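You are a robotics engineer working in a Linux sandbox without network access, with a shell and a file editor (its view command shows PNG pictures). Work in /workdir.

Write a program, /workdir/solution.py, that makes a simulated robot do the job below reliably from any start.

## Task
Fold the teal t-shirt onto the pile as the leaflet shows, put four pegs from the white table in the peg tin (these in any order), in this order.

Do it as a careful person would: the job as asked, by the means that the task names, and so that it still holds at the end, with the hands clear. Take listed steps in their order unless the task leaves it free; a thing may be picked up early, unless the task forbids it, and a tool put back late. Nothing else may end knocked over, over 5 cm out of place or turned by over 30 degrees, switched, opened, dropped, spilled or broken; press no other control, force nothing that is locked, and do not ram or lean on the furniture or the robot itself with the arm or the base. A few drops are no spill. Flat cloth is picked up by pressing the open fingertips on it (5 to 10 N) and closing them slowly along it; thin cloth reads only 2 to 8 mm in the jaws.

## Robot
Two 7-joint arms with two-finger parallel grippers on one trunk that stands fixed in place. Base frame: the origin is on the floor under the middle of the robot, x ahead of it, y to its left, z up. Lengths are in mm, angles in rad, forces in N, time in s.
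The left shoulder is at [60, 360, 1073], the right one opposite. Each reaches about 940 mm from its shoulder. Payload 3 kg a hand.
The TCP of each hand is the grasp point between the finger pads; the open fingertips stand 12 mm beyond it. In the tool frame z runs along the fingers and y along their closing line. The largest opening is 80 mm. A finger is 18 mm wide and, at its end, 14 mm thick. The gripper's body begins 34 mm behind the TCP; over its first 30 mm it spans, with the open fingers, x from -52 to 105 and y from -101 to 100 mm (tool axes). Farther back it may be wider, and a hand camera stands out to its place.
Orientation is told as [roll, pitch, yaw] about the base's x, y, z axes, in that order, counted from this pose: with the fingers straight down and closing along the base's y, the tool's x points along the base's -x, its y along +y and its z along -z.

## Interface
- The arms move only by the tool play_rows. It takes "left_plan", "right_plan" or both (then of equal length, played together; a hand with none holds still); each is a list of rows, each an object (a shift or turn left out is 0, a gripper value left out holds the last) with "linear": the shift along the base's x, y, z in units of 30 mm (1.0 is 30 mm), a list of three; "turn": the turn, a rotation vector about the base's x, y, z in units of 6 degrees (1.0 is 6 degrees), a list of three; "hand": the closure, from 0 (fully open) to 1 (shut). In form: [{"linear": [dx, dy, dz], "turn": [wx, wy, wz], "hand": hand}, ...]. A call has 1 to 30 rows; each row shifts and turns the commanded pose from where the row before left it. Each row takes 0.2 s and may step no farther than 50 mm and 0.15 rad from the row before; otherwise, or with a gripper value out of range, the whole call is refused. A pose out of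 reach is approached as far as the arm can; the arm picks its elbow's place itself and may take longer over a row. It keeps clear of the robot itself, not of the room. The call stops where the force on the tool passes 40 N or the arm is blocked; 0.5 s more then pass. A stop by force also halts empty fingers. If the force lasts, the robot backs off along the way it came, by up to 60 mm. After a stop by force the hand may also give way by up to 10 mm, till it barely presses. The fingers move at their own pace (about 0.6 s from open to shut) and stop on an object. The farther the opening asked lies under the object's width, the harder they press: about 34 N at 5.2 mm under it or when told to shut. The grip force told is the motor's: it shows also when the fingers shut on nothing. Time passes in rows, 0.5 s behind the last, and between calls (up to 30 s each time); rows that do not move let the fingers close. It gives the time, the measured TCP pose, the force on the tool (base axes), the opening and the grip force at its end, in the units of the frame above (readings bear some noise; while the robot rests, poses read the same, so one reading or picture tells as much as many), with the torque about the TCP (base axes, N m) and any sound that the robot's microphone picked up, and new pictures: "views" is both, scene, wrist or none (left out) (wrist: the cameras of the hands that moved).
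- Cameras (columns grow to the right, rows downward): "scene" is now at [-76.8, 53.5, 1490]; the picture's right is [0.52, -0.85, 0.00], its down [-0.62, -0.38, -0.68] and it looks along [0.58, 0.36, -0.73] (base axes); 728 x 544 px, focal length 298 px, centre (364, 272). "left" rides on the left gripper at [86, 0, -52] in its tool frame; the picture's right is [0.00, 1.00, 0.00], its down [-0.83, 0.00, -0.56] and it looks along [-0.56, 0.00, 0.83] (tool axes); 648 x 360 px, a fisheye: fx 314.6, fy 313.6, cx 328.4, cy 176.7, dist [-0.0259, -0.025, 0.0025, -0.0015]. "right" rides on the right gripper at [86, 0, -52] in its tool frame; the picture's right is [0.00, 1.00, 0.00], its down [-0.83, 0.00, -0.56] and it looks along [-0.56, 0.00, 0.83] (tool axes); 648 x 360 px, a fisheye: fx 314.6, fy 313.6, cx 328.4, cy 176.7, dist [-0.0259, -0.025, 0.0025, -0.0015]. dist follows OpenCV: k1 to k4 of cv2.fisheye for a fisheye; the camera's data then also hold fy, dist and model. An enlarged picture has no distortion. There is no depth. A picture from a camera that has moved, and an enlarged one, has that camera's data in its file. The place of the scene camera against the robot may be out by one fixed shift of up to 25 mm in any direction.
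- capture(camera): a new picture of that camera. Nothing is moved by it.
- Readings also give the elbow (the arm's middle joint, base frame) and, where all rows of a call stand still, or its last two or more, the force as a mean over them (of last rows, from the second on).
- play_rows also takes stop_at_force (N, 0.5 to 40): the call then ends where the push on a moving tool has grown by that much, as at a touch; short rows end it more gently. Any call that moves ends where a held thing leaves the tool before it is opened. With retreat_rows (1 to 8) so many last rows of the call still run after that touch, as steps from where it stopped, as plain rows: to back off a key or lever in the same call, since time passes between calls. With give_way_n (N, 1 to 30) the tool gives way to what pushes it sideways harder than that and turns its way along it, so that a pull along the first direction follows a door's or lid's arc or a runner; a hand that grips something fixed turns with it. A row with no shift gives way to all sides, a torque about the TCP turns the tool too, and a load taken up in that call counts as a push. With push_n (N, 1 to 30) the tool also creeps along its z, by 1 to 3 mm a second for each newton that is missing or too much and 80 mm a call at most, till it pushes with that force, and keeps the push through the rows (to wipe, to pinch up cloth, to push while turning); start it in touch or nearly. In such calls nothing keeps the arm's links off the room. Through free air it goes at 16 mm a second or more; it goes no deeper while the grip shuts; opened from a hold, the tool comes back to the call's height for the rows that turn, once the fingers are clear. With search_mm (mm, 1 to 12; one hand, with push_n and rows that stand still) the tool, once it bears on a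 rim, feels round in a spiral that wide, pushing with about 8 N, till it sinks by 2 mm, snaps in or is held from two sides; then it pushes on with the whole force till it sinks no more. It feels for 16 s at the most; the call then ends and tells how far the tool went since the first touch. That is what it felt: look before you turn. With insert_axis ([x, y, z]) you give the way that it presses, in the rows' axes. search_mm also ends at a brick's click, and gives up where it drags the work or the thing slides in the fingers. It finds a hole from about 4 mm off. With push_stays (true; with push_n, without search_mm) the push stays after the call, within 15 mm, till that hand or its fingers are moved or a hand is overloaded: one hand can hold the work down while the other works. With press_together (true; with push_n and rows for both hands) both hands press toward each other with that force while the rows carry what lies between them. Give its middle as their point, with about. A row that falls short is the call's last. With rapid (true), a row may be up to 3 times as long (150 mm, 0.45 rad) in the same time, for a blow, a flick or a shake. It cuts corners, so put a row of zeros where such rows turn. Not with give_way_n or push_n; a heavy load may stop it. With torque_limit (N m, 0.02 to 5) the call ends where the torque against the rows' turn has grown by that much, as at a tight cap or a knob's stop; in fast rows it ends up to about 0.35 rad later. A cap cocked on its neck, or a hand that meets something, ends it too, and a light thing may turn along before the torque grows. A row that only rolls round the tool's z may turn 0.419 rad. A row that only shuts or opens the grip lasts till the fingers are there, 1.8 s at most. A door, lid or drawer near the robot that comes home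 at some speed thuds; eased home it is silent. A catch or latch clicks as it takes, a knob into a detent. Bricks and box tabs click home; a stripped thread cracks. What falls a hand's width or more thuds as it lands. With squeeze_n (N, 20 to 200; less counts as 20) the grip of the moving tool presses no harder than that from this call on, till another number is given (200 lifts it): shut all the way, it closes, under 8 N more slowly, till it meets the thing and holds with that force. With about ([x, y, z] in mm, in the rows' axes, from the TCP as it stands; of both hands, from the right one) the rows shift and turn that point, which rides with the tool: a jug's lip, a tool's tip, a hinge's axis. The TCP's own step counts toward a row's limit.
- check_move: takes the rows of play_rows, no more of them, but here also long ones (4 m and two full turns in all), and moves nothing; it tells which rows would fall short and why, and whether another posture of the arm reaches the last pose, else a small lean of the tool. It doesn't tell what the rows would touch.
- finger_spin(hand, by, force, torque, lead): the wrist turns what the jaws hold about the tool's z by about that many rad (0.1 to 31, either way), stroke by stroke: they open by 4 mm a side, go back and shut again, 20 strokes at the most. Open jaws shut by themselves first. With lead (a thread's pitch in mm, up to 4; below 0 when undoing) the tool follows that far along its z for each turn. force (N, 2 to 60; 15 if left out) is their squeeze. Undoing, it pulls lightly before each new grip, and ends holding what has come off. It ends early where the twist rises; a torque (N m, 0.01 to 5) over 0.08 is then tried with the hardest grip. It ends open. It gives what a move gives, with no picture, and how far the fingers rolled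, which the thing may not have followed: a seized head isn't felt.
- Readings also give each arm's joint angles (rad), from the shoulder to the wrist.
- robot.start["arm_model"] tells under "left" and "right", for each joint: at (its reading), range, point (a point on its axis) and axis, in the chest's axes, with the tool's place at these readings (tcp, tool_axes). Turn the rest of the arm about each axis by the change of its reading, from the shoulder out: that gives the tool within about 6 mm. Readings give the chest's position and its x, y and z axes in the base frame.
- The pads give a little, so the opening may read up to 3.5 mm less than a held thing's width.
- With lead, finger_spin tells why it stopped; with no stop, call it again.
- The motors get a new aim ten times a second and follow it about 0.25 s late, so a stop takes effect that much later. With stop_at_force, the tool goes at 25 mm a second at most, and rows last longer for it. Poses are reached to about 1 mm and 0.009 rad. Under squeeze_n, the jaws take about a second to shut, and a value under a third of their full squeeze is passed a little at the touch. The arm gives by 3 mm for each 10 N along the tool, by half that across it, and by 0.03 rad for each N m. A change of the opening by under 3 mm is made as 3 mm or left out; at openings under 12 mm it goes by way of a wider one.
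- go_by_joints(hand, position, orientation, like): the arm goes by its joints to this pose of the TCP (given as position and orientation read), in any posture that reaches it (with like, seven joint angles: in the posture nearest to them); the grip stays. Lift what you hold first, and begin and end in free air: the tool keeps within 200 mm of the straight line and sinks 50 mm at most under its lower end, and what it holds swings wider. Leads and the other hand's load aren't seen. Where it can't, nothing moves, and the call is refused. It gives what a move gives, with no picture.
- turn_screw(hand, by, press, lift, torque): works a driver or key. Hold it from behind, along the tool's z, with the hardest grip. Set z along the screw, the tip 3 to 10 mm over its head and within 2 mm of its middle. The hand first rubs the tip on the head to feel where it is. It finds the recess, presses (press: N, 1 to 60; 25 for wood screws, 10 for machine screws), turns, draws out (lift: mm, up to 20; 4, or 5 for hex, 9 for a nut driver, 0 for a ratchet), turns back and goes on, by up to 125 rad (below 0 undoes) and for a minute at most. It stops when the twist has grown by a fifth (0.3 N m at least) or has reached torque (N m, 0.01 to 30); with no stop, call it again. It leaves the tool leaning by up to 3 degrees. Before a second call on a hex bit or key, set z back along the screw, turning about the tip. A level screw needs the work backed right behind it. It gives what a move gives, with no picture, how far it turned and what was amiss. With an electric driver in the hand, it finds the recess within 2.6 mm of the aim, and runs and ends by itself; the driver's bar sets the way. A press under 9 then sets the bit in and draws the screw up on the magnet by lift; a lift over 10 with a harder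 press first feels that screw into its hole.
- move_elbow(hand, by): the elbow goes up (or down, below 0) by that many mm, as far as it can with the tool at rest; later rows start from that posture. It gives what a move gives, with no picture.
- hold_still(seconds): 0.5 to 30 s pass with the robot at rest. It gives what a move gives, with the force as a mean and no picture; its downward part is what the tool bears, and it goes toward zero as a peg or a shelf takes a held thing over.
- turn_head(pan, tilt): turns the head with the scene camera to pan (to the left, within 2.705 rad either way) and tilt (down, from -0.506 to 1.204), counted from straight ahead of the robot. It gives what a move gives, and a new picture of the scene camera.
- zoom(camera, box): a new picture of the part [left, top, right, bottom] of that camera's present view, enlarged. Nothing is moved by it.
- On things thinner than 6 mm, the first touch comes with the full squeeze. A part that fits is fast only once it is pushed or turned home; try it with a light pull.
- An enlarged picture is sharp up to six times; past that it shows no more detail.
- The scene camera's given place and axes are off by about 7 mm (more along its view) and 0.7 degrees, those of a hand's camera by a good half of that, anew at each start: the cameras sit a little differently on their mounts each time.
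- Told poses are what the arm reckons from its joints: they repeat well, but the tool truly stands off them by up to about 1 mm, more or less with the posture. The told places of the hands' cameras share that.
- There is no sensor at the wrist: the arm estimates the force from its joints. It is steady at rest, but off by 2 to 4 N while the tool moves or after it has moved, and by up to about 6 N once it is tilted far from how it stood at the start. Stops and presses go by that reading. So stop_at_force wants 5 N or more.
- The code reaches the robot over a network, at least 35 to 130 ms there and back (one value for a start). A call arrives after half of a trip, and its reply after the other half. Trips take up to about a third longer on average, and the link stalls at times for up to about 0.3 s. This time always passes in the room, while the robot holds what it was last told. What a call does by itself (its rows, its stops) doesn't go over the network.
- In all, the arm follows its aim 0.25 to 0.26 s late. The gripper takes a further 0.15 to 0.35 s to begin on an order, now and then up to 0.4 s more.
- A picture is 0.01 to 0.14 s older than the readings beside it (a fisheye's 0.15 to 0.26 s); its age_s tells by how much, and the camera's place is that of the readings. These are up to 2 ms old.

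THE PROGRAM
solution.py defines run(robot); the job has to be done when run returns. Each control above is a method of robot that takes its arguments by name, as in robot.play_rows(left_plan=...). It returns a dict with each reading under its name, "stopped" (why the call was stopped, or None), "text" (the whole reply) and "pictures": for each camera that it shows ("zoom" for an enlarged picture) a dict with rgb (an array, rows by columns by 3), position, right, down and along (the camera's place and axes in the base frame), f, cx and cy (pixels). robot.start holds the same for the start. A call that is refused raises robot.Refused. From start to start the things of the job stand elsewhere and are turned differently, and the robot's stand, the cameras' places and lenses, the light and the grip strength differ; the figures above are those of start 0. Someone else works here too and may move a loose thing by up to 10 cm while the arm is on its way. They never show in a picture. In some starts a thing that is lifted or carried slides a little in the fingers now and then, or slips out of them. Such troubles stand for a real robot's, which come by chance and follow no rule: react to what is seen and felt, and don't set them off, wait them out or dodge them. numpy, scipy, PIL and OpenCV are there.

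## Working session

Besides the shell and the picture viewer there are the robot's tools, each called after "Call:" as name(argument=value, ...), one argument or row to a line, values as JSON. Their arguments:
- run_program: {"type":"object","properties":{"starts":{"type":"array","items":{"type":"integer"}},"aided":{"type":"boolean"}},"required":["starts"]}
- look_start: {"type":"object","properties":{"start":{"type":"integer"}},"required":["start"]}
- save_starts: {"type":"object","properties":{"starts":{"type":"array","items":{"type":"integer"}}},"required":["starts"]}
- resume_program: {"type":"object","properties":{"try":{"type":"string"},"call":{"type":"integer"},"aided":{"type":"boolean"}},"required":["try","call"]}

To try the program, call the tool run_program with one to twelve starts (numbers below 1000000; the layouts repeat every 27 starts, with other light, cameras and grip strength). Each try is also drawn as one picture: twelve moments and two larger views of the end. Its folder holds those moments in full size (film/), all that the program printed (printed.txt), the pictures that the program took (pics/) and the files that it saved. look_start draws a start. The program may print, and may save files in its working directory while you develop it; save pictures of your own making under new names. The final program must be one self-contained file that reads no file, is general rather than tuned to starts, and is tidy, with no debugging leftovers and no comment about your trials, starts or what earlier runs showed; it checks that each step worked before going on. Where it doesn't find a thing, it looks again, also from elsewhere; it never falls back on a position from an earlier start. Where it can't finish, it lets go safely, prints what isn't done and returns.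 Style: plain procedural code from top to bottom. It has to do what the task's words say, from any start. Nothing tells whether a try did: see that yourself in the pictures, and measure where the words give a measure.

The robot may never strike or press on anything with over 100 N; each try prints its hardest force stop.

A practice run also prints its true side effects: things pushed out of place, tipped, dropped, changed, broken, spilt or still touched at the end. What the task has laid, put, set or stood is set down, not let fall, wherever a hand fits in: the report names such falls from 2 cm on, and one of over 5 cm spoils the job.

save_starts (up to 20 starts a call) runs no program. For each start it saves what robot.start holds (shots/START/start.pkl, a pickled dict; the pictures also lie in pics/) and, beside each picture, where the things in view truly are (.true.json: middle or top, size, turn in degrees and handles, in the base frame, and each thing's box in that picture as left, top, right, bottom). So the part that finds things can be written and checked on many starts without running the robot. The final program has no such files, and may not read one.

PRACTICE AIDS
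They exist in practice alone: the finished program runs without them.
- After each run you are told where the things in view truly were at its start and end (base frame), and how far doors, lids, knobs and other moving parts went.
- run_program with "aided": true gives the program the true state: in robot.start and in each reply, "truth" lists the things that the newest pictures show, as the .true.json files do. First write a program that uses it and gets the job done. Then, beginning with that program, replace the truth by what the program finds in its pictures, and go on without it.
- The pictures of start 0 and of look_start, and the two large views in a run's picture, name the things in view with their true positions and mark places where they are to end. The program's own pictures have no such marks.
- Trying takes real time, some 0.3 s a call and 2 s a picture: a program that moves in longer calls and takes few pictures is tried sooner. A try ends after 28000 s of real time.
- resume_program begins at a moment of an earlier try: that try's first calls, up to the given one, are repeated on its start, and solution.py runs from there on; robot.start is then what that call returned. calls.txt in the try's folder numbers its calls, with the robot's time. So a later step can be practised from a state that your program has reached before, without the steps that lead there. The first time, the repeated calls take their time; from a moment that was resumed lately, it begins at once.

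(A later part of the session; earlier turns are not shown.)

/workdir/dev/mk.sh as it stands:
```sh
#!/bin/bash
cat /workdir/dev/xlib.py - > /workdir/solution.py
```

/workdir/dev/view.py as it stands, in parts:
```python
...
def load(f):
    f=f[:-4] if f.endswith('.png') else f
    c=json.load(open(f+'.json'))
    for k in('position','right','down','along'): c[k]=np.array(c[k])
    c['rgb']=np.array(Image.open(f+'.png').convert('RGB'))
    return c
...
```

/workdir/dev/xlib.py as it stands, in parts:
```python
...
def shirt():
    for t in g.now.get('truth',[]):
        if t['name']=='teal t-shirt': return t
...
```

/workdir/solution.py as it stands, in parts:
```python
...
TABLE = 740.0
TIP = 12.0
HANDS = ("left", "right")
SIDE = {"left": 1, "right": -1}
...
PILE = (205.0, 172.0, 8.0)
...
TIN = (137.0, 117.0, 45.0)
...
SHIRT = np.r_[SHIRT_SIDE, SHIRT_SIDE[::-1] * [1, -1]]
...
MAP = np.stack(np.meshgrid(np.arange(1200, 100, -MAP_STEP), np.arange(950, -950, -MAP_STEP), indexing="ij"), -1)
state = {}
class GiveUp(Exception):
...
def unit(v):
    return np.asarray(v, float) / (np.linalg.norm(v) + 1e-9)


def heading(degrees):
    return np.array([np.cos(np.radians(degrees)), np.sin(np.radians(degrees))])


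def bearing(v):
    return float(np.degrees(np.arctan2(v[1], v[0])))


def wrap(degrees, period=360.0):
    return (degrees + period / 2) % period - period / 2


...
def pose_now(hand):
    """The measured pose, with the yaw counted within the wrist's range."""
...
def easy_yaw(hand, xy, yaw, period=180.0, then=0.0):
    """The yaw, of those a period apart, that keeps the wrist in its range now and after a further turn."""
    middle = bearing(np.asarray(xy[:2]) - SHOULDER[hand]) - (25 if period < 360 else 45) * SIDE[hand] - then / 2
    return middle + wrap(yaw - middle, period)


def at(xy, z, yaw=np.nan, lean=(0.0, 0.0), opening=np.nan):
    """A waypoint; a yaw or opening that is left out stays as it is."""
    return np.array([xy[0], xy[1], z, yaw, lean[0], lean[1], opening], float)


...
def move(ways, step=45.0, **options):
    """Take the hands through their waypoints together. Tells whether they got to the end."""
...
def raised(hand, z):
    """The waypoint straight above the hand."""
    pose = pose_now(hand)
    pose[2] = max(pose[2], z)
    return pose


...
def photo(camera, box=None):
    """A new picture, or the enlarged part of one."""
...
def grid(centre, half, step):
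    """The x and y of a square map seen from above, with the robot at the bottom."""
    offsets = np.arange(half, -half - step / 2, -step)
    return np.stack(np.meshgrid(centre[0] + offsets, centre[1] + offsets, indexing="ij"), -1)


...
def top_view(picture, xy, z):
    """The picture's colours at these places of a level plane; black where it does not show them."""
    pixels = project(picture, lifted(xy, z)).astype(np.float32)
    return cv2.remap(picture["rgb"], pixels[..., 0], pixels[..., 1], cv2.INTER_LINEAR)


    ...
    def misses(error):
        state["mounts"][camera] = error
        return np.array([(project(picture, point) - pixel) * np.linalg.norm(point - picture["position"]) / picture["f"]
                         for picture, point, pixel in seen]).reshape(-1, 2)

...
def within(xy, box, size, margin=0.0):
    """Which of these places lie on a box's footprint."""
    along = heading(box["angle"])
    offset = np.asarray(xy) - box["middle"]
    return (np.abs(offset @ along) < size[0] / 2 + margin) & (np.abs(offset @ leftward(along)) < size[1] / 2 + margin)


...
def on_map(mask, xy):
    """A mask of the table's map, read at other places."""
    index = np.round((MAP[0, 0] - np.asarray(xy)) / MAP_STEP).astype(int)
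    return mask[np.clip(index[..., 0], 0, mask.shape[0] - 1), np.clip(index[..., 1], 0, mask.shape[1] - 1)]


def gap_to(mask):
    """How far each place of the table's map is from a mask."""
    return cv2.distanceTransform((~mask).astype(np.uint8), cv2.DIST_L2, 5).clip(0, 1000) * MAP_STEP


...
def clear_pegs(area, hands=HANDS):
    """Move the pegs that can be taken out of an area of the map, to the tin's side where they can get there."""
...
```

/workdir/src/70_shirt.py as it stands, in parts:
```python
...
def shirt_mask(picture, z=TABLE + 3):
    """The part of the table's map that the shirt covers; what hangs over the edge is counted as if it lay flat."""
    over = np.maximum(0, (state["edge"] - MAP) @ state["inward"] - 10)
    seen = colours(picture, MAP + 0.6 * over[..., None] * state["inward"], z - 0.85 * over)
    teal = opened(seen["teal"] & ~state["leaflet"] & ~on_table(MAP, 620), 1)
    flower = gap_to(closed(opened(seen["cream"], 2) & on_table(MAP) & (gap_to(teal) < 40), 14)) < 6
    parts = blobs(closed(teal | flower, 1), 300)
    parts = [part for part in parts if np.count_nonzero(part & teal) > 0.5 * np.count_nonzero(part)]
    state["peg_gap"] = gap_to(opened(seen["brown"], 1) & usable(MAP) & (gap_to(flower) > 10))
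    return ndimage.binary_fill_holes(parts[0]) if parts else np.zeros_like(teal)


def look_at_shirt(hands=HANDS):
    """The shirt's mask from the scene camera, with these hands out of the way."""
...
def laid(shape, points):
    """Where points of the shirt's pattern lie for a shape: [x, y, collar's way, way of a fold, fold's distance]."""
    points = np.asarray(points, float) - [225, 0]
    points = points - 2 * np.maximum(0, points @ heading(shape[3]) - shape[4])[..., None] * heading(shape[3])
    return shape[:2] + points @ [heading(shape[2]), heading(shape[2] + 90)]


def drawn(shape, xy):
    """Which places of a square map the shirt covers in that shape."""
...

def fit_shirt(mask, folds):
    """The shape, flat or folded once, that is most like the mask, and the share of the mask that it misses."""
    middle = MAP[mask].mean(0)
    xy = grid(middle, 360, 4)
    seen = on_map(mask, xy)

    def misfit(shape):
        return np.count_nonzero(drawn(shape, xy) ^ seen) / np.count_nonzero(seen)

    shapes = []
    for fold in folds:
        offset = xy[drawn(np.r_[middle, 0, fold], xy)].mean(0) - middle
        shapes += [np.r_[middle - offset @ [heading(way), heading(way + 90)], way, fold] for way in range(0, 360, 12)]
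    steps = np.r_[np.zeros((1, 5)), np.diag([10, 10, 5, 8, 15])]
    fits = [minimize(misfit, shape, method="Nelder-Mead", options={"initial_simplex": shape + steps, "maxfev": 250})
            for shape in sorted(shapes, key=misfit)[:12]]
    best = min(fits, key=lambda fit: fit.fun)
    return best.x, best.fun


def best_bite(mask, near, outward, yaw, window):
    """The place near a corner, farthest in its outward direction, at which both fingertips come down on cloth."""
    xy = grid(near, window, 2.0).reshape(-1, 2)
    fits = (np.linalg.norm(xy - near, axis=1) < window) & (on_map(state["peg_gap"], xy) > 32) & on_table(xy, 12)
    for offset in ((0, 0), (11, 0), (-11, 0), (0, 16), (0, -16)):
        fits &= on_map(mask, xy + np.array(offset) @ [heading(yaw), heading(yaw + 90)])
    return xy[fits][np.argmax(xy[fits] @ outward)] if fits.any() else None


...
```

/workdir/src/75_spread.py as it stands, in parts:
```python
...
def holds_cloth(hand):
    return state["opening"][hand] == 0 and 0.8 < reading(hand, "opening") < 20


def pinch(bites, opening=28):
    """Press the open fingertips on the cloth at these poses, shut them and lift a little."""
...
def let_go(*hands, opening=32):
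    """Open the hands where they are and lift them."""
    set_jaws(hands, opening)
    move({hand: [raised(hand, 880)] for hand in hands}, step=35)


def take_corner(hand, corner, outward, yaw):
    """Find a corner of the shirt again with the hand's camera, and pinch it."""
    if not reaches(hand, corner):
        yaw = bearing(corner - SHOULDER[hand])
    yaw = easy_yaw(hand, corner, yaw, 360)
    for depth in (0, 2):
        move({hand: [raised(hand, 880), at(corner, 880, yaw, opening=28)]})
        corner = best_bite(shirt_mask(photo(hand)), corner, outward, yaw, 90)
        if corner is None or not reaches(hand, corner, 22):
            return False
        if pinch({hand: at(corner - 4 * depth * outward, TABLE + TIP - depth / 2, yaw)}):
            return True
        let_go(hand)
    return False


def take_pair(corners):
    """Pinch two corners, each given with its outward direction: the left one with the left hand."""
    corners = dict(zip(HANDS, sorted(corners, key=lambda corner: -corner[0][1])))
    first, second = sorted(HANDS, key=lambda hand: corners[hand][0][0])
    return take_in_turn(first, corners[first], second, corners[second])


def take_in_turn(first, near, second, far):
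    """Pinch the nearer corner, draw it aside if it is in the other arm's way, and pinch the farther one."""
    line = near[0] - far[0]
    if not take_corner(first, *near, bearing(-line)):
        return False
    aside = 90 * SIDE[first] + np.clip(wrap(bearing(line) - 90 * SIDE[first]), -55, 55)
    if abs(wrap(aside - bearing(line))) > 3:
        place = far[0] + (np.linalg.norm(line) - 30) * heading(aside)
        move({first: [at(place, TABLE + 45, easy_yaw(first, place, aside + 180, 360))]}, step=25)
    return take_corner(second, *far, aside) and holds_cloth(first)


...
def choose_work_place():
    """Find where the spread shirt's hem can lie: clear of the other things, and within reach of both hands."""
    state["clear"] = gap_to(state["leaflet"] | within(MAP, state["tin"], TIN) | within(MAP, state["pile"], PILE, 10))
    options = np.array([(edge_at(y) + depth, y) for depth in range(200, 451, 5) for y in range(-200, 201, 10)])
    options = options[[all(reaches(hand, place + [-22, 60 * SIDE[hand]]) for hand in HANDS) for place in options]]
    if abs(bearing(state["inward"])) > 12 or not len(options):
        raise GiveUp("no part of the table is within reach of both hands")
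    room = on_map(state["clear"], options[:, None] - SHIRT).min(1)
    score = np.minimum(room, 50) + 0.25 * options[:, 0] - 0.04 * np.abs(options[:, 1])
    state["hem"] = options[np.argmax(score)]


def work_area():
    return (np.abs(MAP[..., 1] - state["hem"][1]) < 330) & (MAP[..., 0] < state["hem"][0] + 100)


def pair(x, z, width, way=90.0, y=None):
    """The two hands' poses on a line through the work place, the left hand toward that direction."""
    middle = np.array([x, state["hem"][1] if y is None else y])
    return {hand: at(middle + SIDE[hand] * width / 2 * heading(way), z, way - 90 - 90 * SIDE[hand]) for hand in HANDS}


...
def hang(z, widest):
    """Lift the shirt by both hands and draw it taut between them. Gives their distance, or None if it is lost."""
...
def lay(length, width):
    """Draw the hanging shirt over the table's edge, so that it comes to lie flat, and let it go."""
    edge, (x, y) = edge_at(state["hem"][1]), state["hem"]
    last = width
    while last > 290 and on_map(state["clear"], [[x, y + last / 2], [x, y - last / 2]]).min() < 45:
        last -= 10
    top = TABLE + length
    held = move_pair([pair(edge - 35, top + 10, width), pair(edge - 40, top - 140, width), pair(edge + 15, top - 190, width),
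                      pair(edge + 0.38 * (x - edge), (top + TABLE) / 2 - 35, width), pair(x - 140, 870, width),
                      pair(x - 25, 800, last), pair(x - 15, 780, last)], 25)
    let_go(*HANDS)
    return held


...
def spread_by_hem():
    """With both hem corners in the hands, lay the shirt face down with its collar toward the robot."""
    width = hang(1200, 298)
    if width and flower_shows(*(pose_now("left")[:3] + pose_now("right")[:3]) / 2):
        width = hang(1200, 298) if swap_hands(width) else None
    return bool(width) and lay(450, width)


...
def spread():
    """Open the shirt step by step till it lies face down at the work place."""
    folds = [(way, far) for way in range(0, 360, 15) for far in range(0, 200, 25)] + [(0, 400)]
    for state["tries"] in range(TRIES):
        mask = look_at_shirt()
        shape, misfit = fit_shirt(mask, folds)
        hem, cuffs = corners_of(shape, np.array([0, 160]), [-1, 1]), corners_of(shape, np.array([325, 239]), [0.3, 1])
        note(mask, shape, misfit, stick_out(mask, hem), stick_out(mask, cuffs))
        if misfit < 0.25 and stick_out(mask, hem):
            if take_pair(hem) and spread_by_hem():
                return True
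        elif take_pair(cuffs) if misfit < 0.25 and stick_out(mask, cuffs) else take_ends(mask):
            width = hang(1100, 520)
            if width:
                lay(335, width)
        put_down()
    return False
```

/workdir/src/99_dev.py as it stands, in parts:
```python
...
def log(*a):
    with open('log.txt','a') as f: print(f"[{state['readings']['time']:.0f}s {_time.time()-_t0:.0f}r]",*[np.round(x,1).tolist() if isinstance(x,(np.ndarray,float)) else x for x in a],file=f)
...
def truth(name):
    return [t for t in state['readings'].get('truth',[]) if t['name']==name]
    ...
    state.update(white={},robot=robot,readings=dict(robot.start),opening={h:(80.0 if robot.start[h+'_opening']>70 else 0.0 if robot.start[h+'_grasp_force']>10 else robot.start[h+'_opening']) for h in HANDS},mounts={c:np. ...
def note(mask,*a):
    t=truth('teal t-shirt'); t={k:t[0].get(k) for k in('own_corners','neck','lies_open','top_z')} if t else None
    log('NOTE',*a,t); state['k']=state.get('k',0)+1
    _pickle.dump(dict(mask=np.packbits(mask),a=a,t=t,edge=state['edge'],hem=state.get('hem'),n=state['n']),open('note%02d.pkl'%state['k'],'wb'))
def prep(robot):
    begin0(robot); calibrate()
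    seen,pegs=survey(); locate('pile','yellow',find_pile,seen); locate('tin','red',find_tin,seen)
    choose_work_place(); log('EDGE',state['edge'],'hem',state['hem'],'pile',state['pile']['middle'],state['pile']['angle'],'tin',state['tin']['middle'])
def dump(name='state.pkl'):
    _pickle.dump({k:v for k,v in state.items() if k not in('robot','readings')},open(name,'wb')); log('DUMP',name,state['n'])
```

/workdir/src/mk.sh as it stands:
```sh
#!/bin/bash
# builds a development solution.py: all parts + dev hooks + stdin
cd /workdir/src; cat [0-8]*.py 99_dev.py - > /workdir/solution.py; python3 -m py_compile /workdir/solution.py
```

View /tmp/t.png

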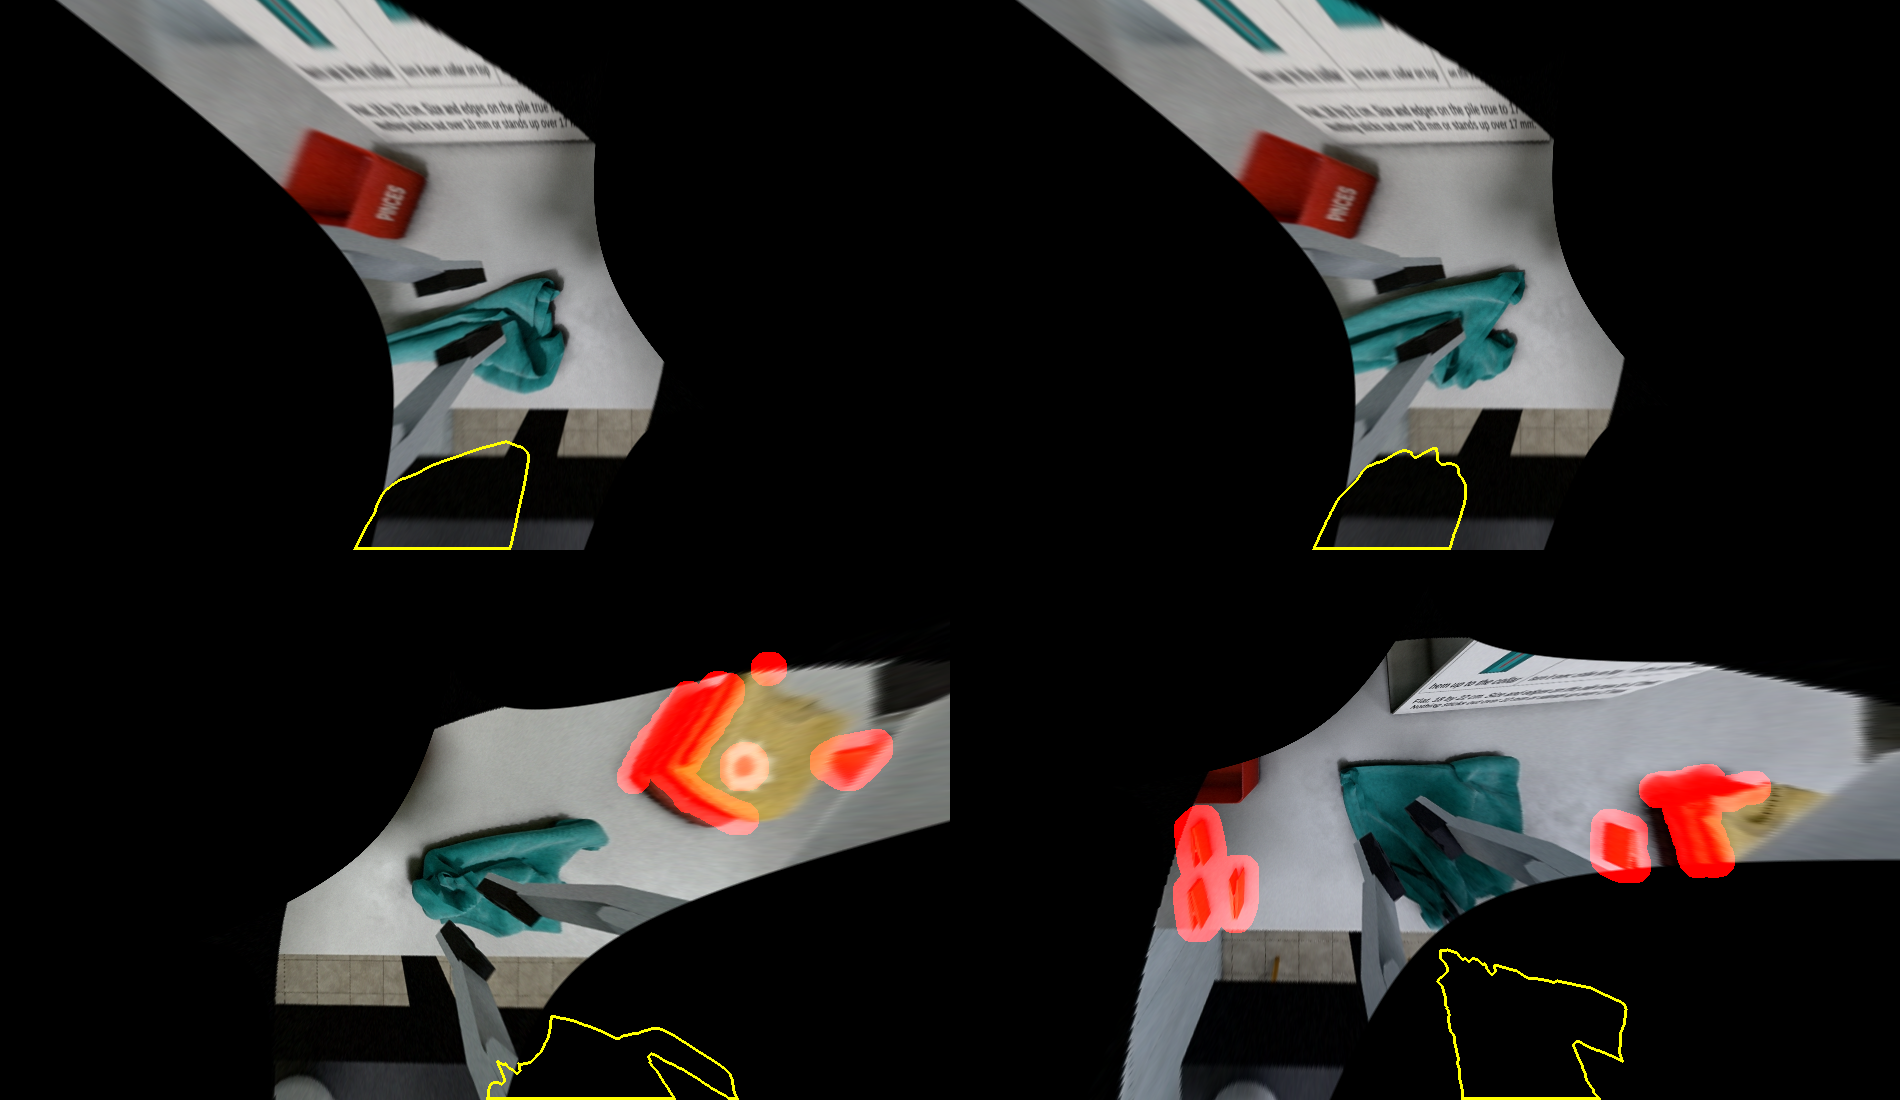

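```bash
cd /workdir/src; sed -n '/^def arc/,/^def [a-z]*(/p' ../runs/023_start14/solution.py | head -6; sed -n '/^def run/,$p' ../runs/020_start14/solution.py | cut -c1-200; python3 - <<'E'
s=open('70_shirt.py').read()
s=s.replace('''over = np.maximum(0, (state["edge"] - MAP) @ state["inward"] - 10)''','''over = np.maximum(0, (state["edge"] - MAP) @ state["inward"] - 10) * (picture["camera"] == "scene")''')
s=s.replace('''def fit_shirt(mask, folds):
    """The shape, flat or folded once, that is most like the mask, and the share of the mask that it misses."""''','''def fit_shirt(mask, folds):
    """The shape, flat or folded once, that is most like the mask, and the share by which they differ."""''')
s=s.replace('''def best_bite(mask, near, outward, yaw, window):''','''def fit_flat(mask):
    """The flat shape with its collar toward the robot that holds the mask, and the share of it that is bare."""
    middle = MAP[mask].mean(0)
    xy = grid(middle, 330, 2)
    seen = on_map(mask, xy)

    def misfit(place):
        pattern = drawn(np.r_[place, 0, 400], xy)
        return (np.count_nonzero(pattern & ~seen) + 4 * np.count_nonzero(seen & ~pattern)) / np.count_nonzero(pattern)

    start = np.r_[middle, 180]
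    fit = minimize(misfit, start, method="Nelder-Mead", options={"initial_simplex": start + np.eye(4, 3) * 8})
    return np.r_[fit.x, 0, 400], fit.fun


def in_pattern(shape, mask):
    """The mask's points counted from the flat shape's hem toward its collar, and from its middle line."""
    return (MAP[mask] - shape[:2]) @ np.array([heading(shape[2]), heading(shape[2] + 90)]).T + [225, 0]


def best_bite(mask, near, outward, yaw, window):''')
s=s.replace("((0, 0), (11, 0), (-11, 0), (0, 16), (0, -16))","((0, 0), (BITE[0], 0), (-BITE[0], 0), (0, BITE[1]), (0, -BITE[1]))")
open('70_shirt.py','w').write(s)
s=open('75_spread.py').read()
s=s.replace("for depth in (0, 2):","for depth in (0, 1, 1):").replace("at(corner - 4 * depth * outward, TABLE + TIP - depth / 2, yaw)}):","at(corner - 8 * depth * outward, TABLE + TIP - depth, yaw)}, BITE[2]):")
s=s.replace('''    state["clear"] = gap_to(state["leaflet"] | within(MAP, state["tin"], TIN) | within(MAP, state["pile"], PILE, 10))''','''    things = within(MAP, state["tin"], TIN) | within(MAP, state["pile"], PILE, 8)
    state["clear"] = gap_to(things | (gap_to(state["leaflet"]) < 28))''')
s=s.replace("score = np.minimum(room, 50) + 0.25 * options[:, 0] - 0.04 * np.abs(options[:, 1])","score = 3 * np.minimum(room, 18) + 0.2 * np.minimum(room, 45) + 0.3 * options[:, 0] - 0.04 * np.abs(options[:, 1])")
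s=s.replace(".min() < 45:",".min() < 25:")
s=s.replace("hang(1200, 298)","hang(1200, 315)")
s=s.replace("way - 90 - 90 * SIDE[hand]) for hand in HANDS}","way - 90 - (90 - state.get('twist',0)) * SIDE[hand]) for hand in HANDS}")
s=s.replace("take_corner(first, *near, bearing(-line))","take_corner(first, *near, bearing(-line) + state.get('twist',0) * SIDE[first])").replace("place, aside + 180, 360))","place, aside + 180 + state.get('twist',0) * SIDE[first], 360))").replace("take_corner(second, *far, aside)","take_corner(second, *far, aside + state.get('twist',0) * SIDE[second])")
s=s.replace('''            if take_pair(hem) and spread_by_hem():
                return True
''','''            variant(True); done = take_pair(hem) and spread_by_hem(); variant(False)
            if done:
                return True
''')
open('75_spread.py','w').write(s)
s=open('99_dev.py').read()
s=s[:s.index('def note(')]+'''BITE=[11,16,28]
def variant(on):
    v=state['variant'] if on else 0
    BITE[:]=[(11,16,28),(9,20,26),(11,9,22)][v]; state['twist']=[0,90,0][v]
_sp=scene_photo
def scene_photo(*a):
    state['last']=_sp(*a); return state['last']
def note(mask,*a,pts=None,z=743.,centre=None,half=330):
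    t=truth('teal t-shirt'); t={k:t[0].get(k) for k in('own_corners','neck','lies_open','top_z')} if t else None
    state['k']=state.get('k',0)+1; log('NOTE',state['k'],*a,t)
    _pickle.dump(dict(mask=np.packbits(mask),a=a,t=t,edge=state['edge'],hem=state.get('hem'),n=state['n']),open('note%02d.pkl'%state['k'],'wb'))
    k=half/300; xy=grid([state['edge'][0]+220,state['hem'][1]] if centre is None else centre,half,k); im=top_view(state['last'],xy,z).copy()
    if pts is None and len(a) and np.shape(a[0])==(5,): pts=laid(a[0],SHIRT)
    for q in ([] if pts is None else pts): cv2.circle(im,tuple(((xy[0,0]-q)/k)[::-1].astype(int).tolist()),1,(255,0,0),-1)
    cv2.putText(im,' '.join('%.2f'%x if isinstance(x,float) else str(x)[:14] for x in a[1:]),(2,30),0,1,(255,255,0),2)
    cv2.imwrite('note%02d.jpg'%state['k'],im[...,::-1])
'''+s[s.index('def prep('):]
open('99_dev.py','w').write(s)
E
cat > 80_fold.py <<'E'

# ---------------------------------------------------------------- smoothing and folding the shirt

def stroke(shape, sides, start, end, lean=0.0):
    """Brush the open fingertips along between two points of the pattern, on these sides of the shirt."""
    ways = {}
    for hand in sides:
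        a, b = laid(shape, np.array([start, end]) * [1, -SIDE[hand]])
        yaw = easy_yaw(hand, a, bearing(b - a) + (0 if lean else 180), 360)
        z = TABLE + 6 + heading(lean) @ [TIP, 9]
        ways[hand] = [raised(hand, 860)] + [at(xy, height, yaw, lean * unit(b - a), 50)
                                            for xy, height in ((a, 860), (a, z + 20), (a, z), (b, z), (b, 860))]
    move({hand: way[:3] for hand, way in ways.items()})
    move({hand: way[3:5] for hand, way in ways.items()}, step=15)
    move({hand: way[5:] for hand, way in ways.items()})


def smooth():
    """Brush the hem and the sleeves flat. Gives the shirt's shape and how much of it is still bare."""
    mask = look_at_shirt()
    shape, bare = fit_flat(mask)
    note(mask, shape, bare, 'v%d' % state['variant'])
    stroke(shape, HANDS, (80, 115), (-25, 115), 20)
    stroke(shape, HANDS, (335, 110), (280, 260))
    mask = look_at_shirt()
    shape, bare = fit_flat(mask)
    note(mask, shape, bare)
    return shape, bare


def arc(start, end, height, count=8):
    """Poses that carry a flap over from one pose to another."""
    poses = []
    for angle in np.linspace(0, np.pi, count + 1)[1:]:
        pose = start + (end - start) * (1 - np.cos(angle)) / 2
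        pose[2] += height * np.sin(angle)
        poses.append(pose)
    return poses


def turn_in(hand, shape, point, slant, short, height, drop):
    """Take the shirt's edge at a point of the pattern and lay it over the side's fold line."""
    mirror = [1, -SIDE[hand]]
    inward = shape[2] + SIDE[hand] * (90 + slant)
    corner = laid(shape, np.array(point) * mirror)
    yaw = easy_yaw(hand, corner, inward, 360)
    for depth in (10, 16, 22):
        move({hand: [raised(hand, 880), at(corner, 880, yaw, opening=28)]})
        line = corner + np.arange(-50, 90)[:, None] * heading(inward)
        covered = on_map(shirt_mask(photo(hand)), line)
        if not covered.any():
            return False
        bite = line[np.argmax(covered)] + depth * heading(inward)
        if pinch({hand: at(bite, TABLE + TIP, yaw)}, 26):
            break
        let_go(hand)
    else:
        return False
    across = heading(shape[2] - 90 * SIDE[hand])
    flap = (bite - shape[:2]) @ across - 90
    end = at(bite - (2 * flap - short) * across, TABLE + drop, yaw - 2 * slant * SIDE[hand], opening=0)
    log('flap', flap)
    move({hand: arc(pose_now(hand), end, height)}, step=20)
    held = holds_cloth(hand)
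    let_go(hand)
    return held


def widths(shape, mask):
    points = in_pattern(shape, mask)
    return np.array([[f(points[np.abs(points[:, 0] - u) < 12, 1], initial=0) for u in range(30, 400, 60)] for f in (np.min, np.max)])


def fold_sides(shape):
    """Fold the wearer's left side and sleeve in, then the right."""
    for hand in ("right", "left"):
        done = turn_in(hand, shape, (120, 160), 0, 35, 35, 35) and turn_in(hand, shape, (300, 224), -30, 45, 55, 50)
        mask = look_at_shirt()
        note(mask, shape, done, widths(shape, mask))
    return done


def close_pair(middle, z, way, width, lean=0.0):
    """Poses for both hands side by side, leaning apart to clear each other and forward by that angle."""
    return {hand: at(middle + SIDE[hand] * width / 2 * heading(way + 90), z, way - 90 * SIDE[hand],
                     lean * heading(way) - 12 * SIDE[hand] * heading(way + 90)) for hand in HANDS}


def far_end(mask, way):
    """The middle of the far edge of the folded shirt, and its width there."""
    axes = np.array([heading(way), heading(way + 90)])
    points = MAP[mask] @ axes.T
    band = points[np.abs(points[:, 0] - points[:, 0].max() + 60) < 20, 1]
    low, high = np.percentile(band, [0.5, 99.5])
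    ends = [points[np.abs(points[:, 1] - (low + high) / 2 - offset) < 8, 0].max() for offset in (-60, 60)]
    return np.array([np.mean(ends), (low + high) / 2]) @ axes, high - low


def take_end(middle, way, z, opening):
    """Pinch the folded shirt with both hands side by side."""
    for depth in (0, 8, 14):
        place = middle - depth * heading(way)
        move({hand: [raised(hand, 880), pose] for hand, pose in close_pair(place, 880, way, 240).items()})
        if pinch(close_pair(place, z - depth / 8, way, 124), opening):
            return True
        let_go(*HANDS)
    return False


def fold_hem(shape):
    """Fold the hem up to the collar."""
    way = wrap(shape[2] - 180)
    hem, width = far_end(look_at_shirt(), way)
    if not take_end(hem - 20 * heading(way), way, TABLE + 14, 28):
        return False
    ends = close_pair(laid(shape, [415, 0]), TABLE + 50, way, 124, 20)
    move({hand: arc(pose_now(hand), ends[hand], 135, 10) for hand in HANDS}, step=25)
    held = all(holds_cloth(hand) for hand in HANDS)
    let_go(*HANDS, opening=34)
    return held
E
./mk.sh <<'E'
TRIES=3
def run(robot):
    prep(robot); state['variant']=int(round(robot.start['right_position'][2]*10))%3; log('variant',state['variant']); clear_pegs(work_area())
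    ok=spread(); log('spread',ok); dump('spread.pkl')
    if not ok: return
    shape,bare=smooth(); state['shape']=shape; dump('smooth.pkl')
    ok=fold_sides(shape); dump('sides.pkl')
    log('hem',fold_hem(shape)); note(look_at_shirt(),shape); dump()
E
python3 - <<'E'
import pickle
for s in range(27):
    d=pickle.load(open(f'/workdir/shots/{s}/start.pkl','rb')); print(s,int(round(d['right_position'][2]*10))%3,end='; ')
E
```

```text
def arc(p,q,height,z0=760,z1=762,n=8):
    p=np.array(p[:2],float);q=np.array(q[:2],float)
    return [np.r_[p+(q-p)*(1-np.cos(t))/2,z0+(z1-z0)*t/np.pi+height*np.sin(t)] for t in np.linspace(0,np.pi,n+1)[1:]]
def letgo(*hs,opening=36,up=900):
def run(robot):
    setup(robot); note(robot.hold_still(seconds=0.5)); status(); snap()
    for h,A,B,y0,y1,sg in(('left',[526,156.],[468,15.],-147+0,-65,-1),):
        A=np.array(A);B=np.array(B)
        move(**{h:[([*A,900],RY(y0),0.7)]})
        grab1(**{h:(A,RY(y0))},opening=26,press=752)
        W=arc(A,B,70,z1=790)
        move(**{h:[(p,RY(y0+(y1-y0)*(i+1)/8)) for i,p in enumerate(W)]},step=20,views='wrist')
        letgo(h,opening=34); clear(h)
        zoom_at([560,20,740],300)
0 2; 1 0; 2 1; 3 2; 4 0; 5 1; 6 0; 7 2; 8 0; 9 0; 10 1; 11 0; 12 2; 13 0; 14 0; 15 2; 16 2; 17 2; 18 0; 19 1; 20 1; 21 0; 22 2; 23 0; 24 1; 25 0; 26 0; 
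```

```bash
cd /workdir; ls; ls src dev; wc -l src/*; cat src/mk.sh
```

```text
__pycache__
dev
pics
runs
shots
solution.py
src
start0
dev:
cal_test.py
f.sh
layouts.py
lib.py
mk.sh
mont.py
notes.py
sv.py
t_cal.py
t_cal2.py
t_cal3.py
t_col.py
t_pad.py
t_sv.py
view.py
xlib.py
z.sh

src:
00_head.py
10_motion.py
20_vision.py
30_calibrate.py
40_survey.py
50_pegs.py
60_pile.py
70_shirt.py
75_spread.py
80_fold.py
99_dev.py
mk.sh
   40 src/00_head.py
  134 src/10_motion.py
   64 src/20_vision.py
   98 src/30_calibrate.py
  171 src/40_survey.py
  129 src/50_pegs.py
   38 src/60_pile.py
   97 src/70_shirt.py
  215 src/75_spread.py
  120 src/80_fold.py
   39 src/99_dev.py
    3 src/mk.sh
 1148 total
#!/bin/bash
# builds a development solution.py: all parts + dev hooks + stdin
cd /workdir/src; cat [0-8]*.py 99_dev.py - > /workdir/solution.py; python3 -m py_compile /workdir/solution.py
```

```bash
cd /workdir/src; cat 00_head.py 10_motion.py
```

```text
"""Fold the teal t-shirt onto the pile as the leaflet shows, then put the four pegs in the tin.

Lengths are in mm and angles in degrees. A hand's pose is [x, y, z, yaw, lean x, lean y, opening]:
the lean is the way the fingers point off the vertical, as long as the angle.
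"""
import cv2
import numpy as np
from scipy import ndimage
from scipy.optimize import least_squares, minimize
from scipy.spatial.transform import Rotation

TABLE = 740.0
TIP = 12.0
HANDS = ("left", "right")
SIDE = {"left": 1, "right": -1}
SHOULDER = {"left": np.array([60.0, 360.0]), "right": np.array([60.0, -360.0])}
WRIST_CAMERA = np.array([-86.0, 0.0, 52.0])
CAMERA_HOUSING = np.array([-93.4, 0.0, 66.9])
PAD = np.array([0.0, 45.8, -4.3])

PILE = (205.0, 172.0, 8.0)
PILE_REACH = (114.0, 95.0)
PILE_TOP = TABLE + 42
TIN = (137.0, 117.0, 45.0)
PEG = (74.0, 13.0, 16.0)
PEG_CARRY = TABLE + 58

SHIRT_HALF = np.array([(0, 0), (0, 160), (266, 160), (255, 198), (335, 245), (400, 120), (453, 50), (440, 0)], float)
SHIRT_SIDE = np.concatenate([np.linspace(a, b, 24, endpoint=False) for a, b in zip(SHIRT_HALF, SHIRT_HALF[1:])])
SHIRT = np.r_[SHIRT_SIDE, SHIRT_SIDE[::-1] * [1, -1]]

MAP_STEP = 2.0
MAP = np.stack(np.meshgrid(np.arange(1200, 100, -MAP_STEP), np.arange(950, -950, -MAP_STEP), indexing="ij"), -1)

state = {}


class GiveUp(Exception):
    """A step that could not be done."""


# ---------------------------------------------------------------- geometry

def unit(v):
    return np.asarray(v, float) / (np.linalg.norm(v) + 1e-9)


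def heading(degrees):
    return np.array([np.cos(np.radians(degrees)), np.sin(np.radians(degrees))])


def bearing(v):
    return float(np.degrees(np.arctan2(v[1], v[0])))


def wrap(degrees, period=360.0):
    return (degrees + period / 2) % period - period / 2


def leftward(v):
    return np.array([-v[1], v[0]])


def distance(a, b):
    return float(np.linalg.norm(np.asarray(a[:2]) - np.asarray(b[:2])))


# ---------------------------------------------------------------- moving the arms

def call(control, **arguments):
    """Use one control of the robot and keep its readings."""
    reply = getattr(state["robot"], control)(**arguments)
    state["readings"].update(reply)
    return reply


def reading(hand, name):
    return np.array(state["readings"][hand + "_" + name], float)


def turn_of(pose):
    return Rotation.from_rotvec([pose[5], -pose[4], 0], degrees=True) * Rotation.from_euler("z", pose[3], degrees=True)


def pose_now(hand):
    """The measured pose, with the yaw counted within the wrist's range."""
    place = reading(hand, "position")
    turn = Rotation.from_euler("xyz", reading(hand, "orientation"))
    fingers = turn.apply([0, 0, -1])
    lean = unit(fingers[:2]) * np.degrees(np.arctan2(np.hypot(*fingers[:2]), -fingers[2]))
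    yaw = bearing((turn_of([0, 0, 0, 0, *lean]).inv() * turn).apply([1, 0, 0]))
    middle = bearing(place[:2] - SHOULDER[hand]) - 45 * SIDE[hand]
    return np.array([*place, middle + wrap(yaw - middle), *lean, state["opening"][hand]])


def wrist_distance(hand, place, lean):
    """How far the wrist is from the shoulder with the fingers leaning outward by that angle."""
    cos, sin = heading(lean)
    return np.hypot(distance(place, SHOULDER[hand]) - 207 * sin - 88 * cos, place[2] + 207 * cos - 88 * sin - 1073)


def reaches(hand, xy, lean=0, z=TABLE + TIP):
    return wrist_distance(hand, [xy[0], xy[1], z], lean) < 708 and distance(xy, SHOULDER[hand]) > 270


def easy_yaw(hand, xy, yaw, period=180.0, then=0.0):
    """The yaw, of those a period apart, that keeps the wrist in its range now and after a further turn."""
    middle = bearing(np.asarray(xy[:2]) - SHOULDER[hand]) - (25 if period < 360 else 45) * SIDE[hand] - then / 2
    return middle + wrap(yaw - middle, period)


def at(xy, z, yaw=np.nan, lean=(0.0, 0.0), opening=np.nan):
    """A waypoint; a yaw or opening that is left out stays as it is."""
    return np.array([xy[0], xy[1], z, yaw, lean[0], lean[1], opening], float)


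def with_reach(hand, pose):
    """The pose, leaned outward as far as the distance asks."""
    outward = unit(pose[:2] - SHOULDER[hand])
    lean = pose[4:6] @ outward
    needed = next((a for a in np.arange(lean, 45) if wrist_distance(hand, pose, a) < 706), max(lean, 45))
    return np.r_[pose[:4], pose[4:6] + (needed - lean) * outward, pose[6]]


def move(ways, step=45.0, **options):
    """Take the hands through their waypoints together. Tells whether they got to the end."""
    paths = {}
    for hand, way in ways.items():
        paths[hand] = [pose_now(hand)]
        for pose in way:
            paths[hand].append(with_reach(hand, np.where(np.isnan(pose), paths[hand][-1], pose)))
    legs = [np.diff(path, axis=0) for path in paths.values()]
    counts = np.max([np.maximum(np.linalg.norm(d[:, :3], axis=1) / step, np.linalg.norm(d[:, 3:6], axis=1) / 8)
                     for d in legs], axis=0)
    counts = np.maximum(1, np.ceil(counts - 1e-6)).astype(int)
    plans = {}
    for hand, path in paths.items():
        poses = [path[0]]
        for a, b, count in zip(path, path[1:], counts):
            poses += [np.r_[a[:6] + (b - a)[:6] * (i + 1) / count, b[6]] for i in range(count)]
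        plans[hand] = [{"linear": ((b - a)[:3] / 30).tolist(),
                        "turn": ((turn_of(b) * turn_of(a).inv()).as_rotvec(degrees=True) / 6).tolist(),
                        "hand": float(1 - b[6] / 80)} for a, b in zip(poses, poses[1:])]
    for first in range(0, counts.sum(), 30):
        reply = call("play_rows", **{hand + "_plan": plan[first:first + 30] for hand, plan in plans.items()}, **options)
        for hand, plan in plans.items():
            state["opening"][hand] = 80 * (1 - plan[first:first + 30][-1]["hand"])
        if reply["stopped"] or any("out of reach" in key for key in reply):
            return False
    return True


def set_jaws(hands, opening, **options):
    call("play_rows", **{hand + "_plan": [{"hand": 1 - opening / 80}] for hand in hands}, **options)
    state["opening"].update({hand: opening for hand in hands})


def raised(hand, z):
    """The waypoint straight above the hand."""
    pose = pose_now(hand)
    pose[2] = max(pose[2], z)
    return pose


def rest_pose(hand):
    return at([390, 600 * SIDE[hand]], 1100, 0)


def park(*hands):
    """Lift the hands and swing them out of the scene camera's view."""
    hands = [hand for hand in hands if distance(pose_now(hand), rest_pose(hand)) > 5]
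    if hands:
        move({hand: [raised(hand, 900), rest_pose(hand)] for hand in hands})
```

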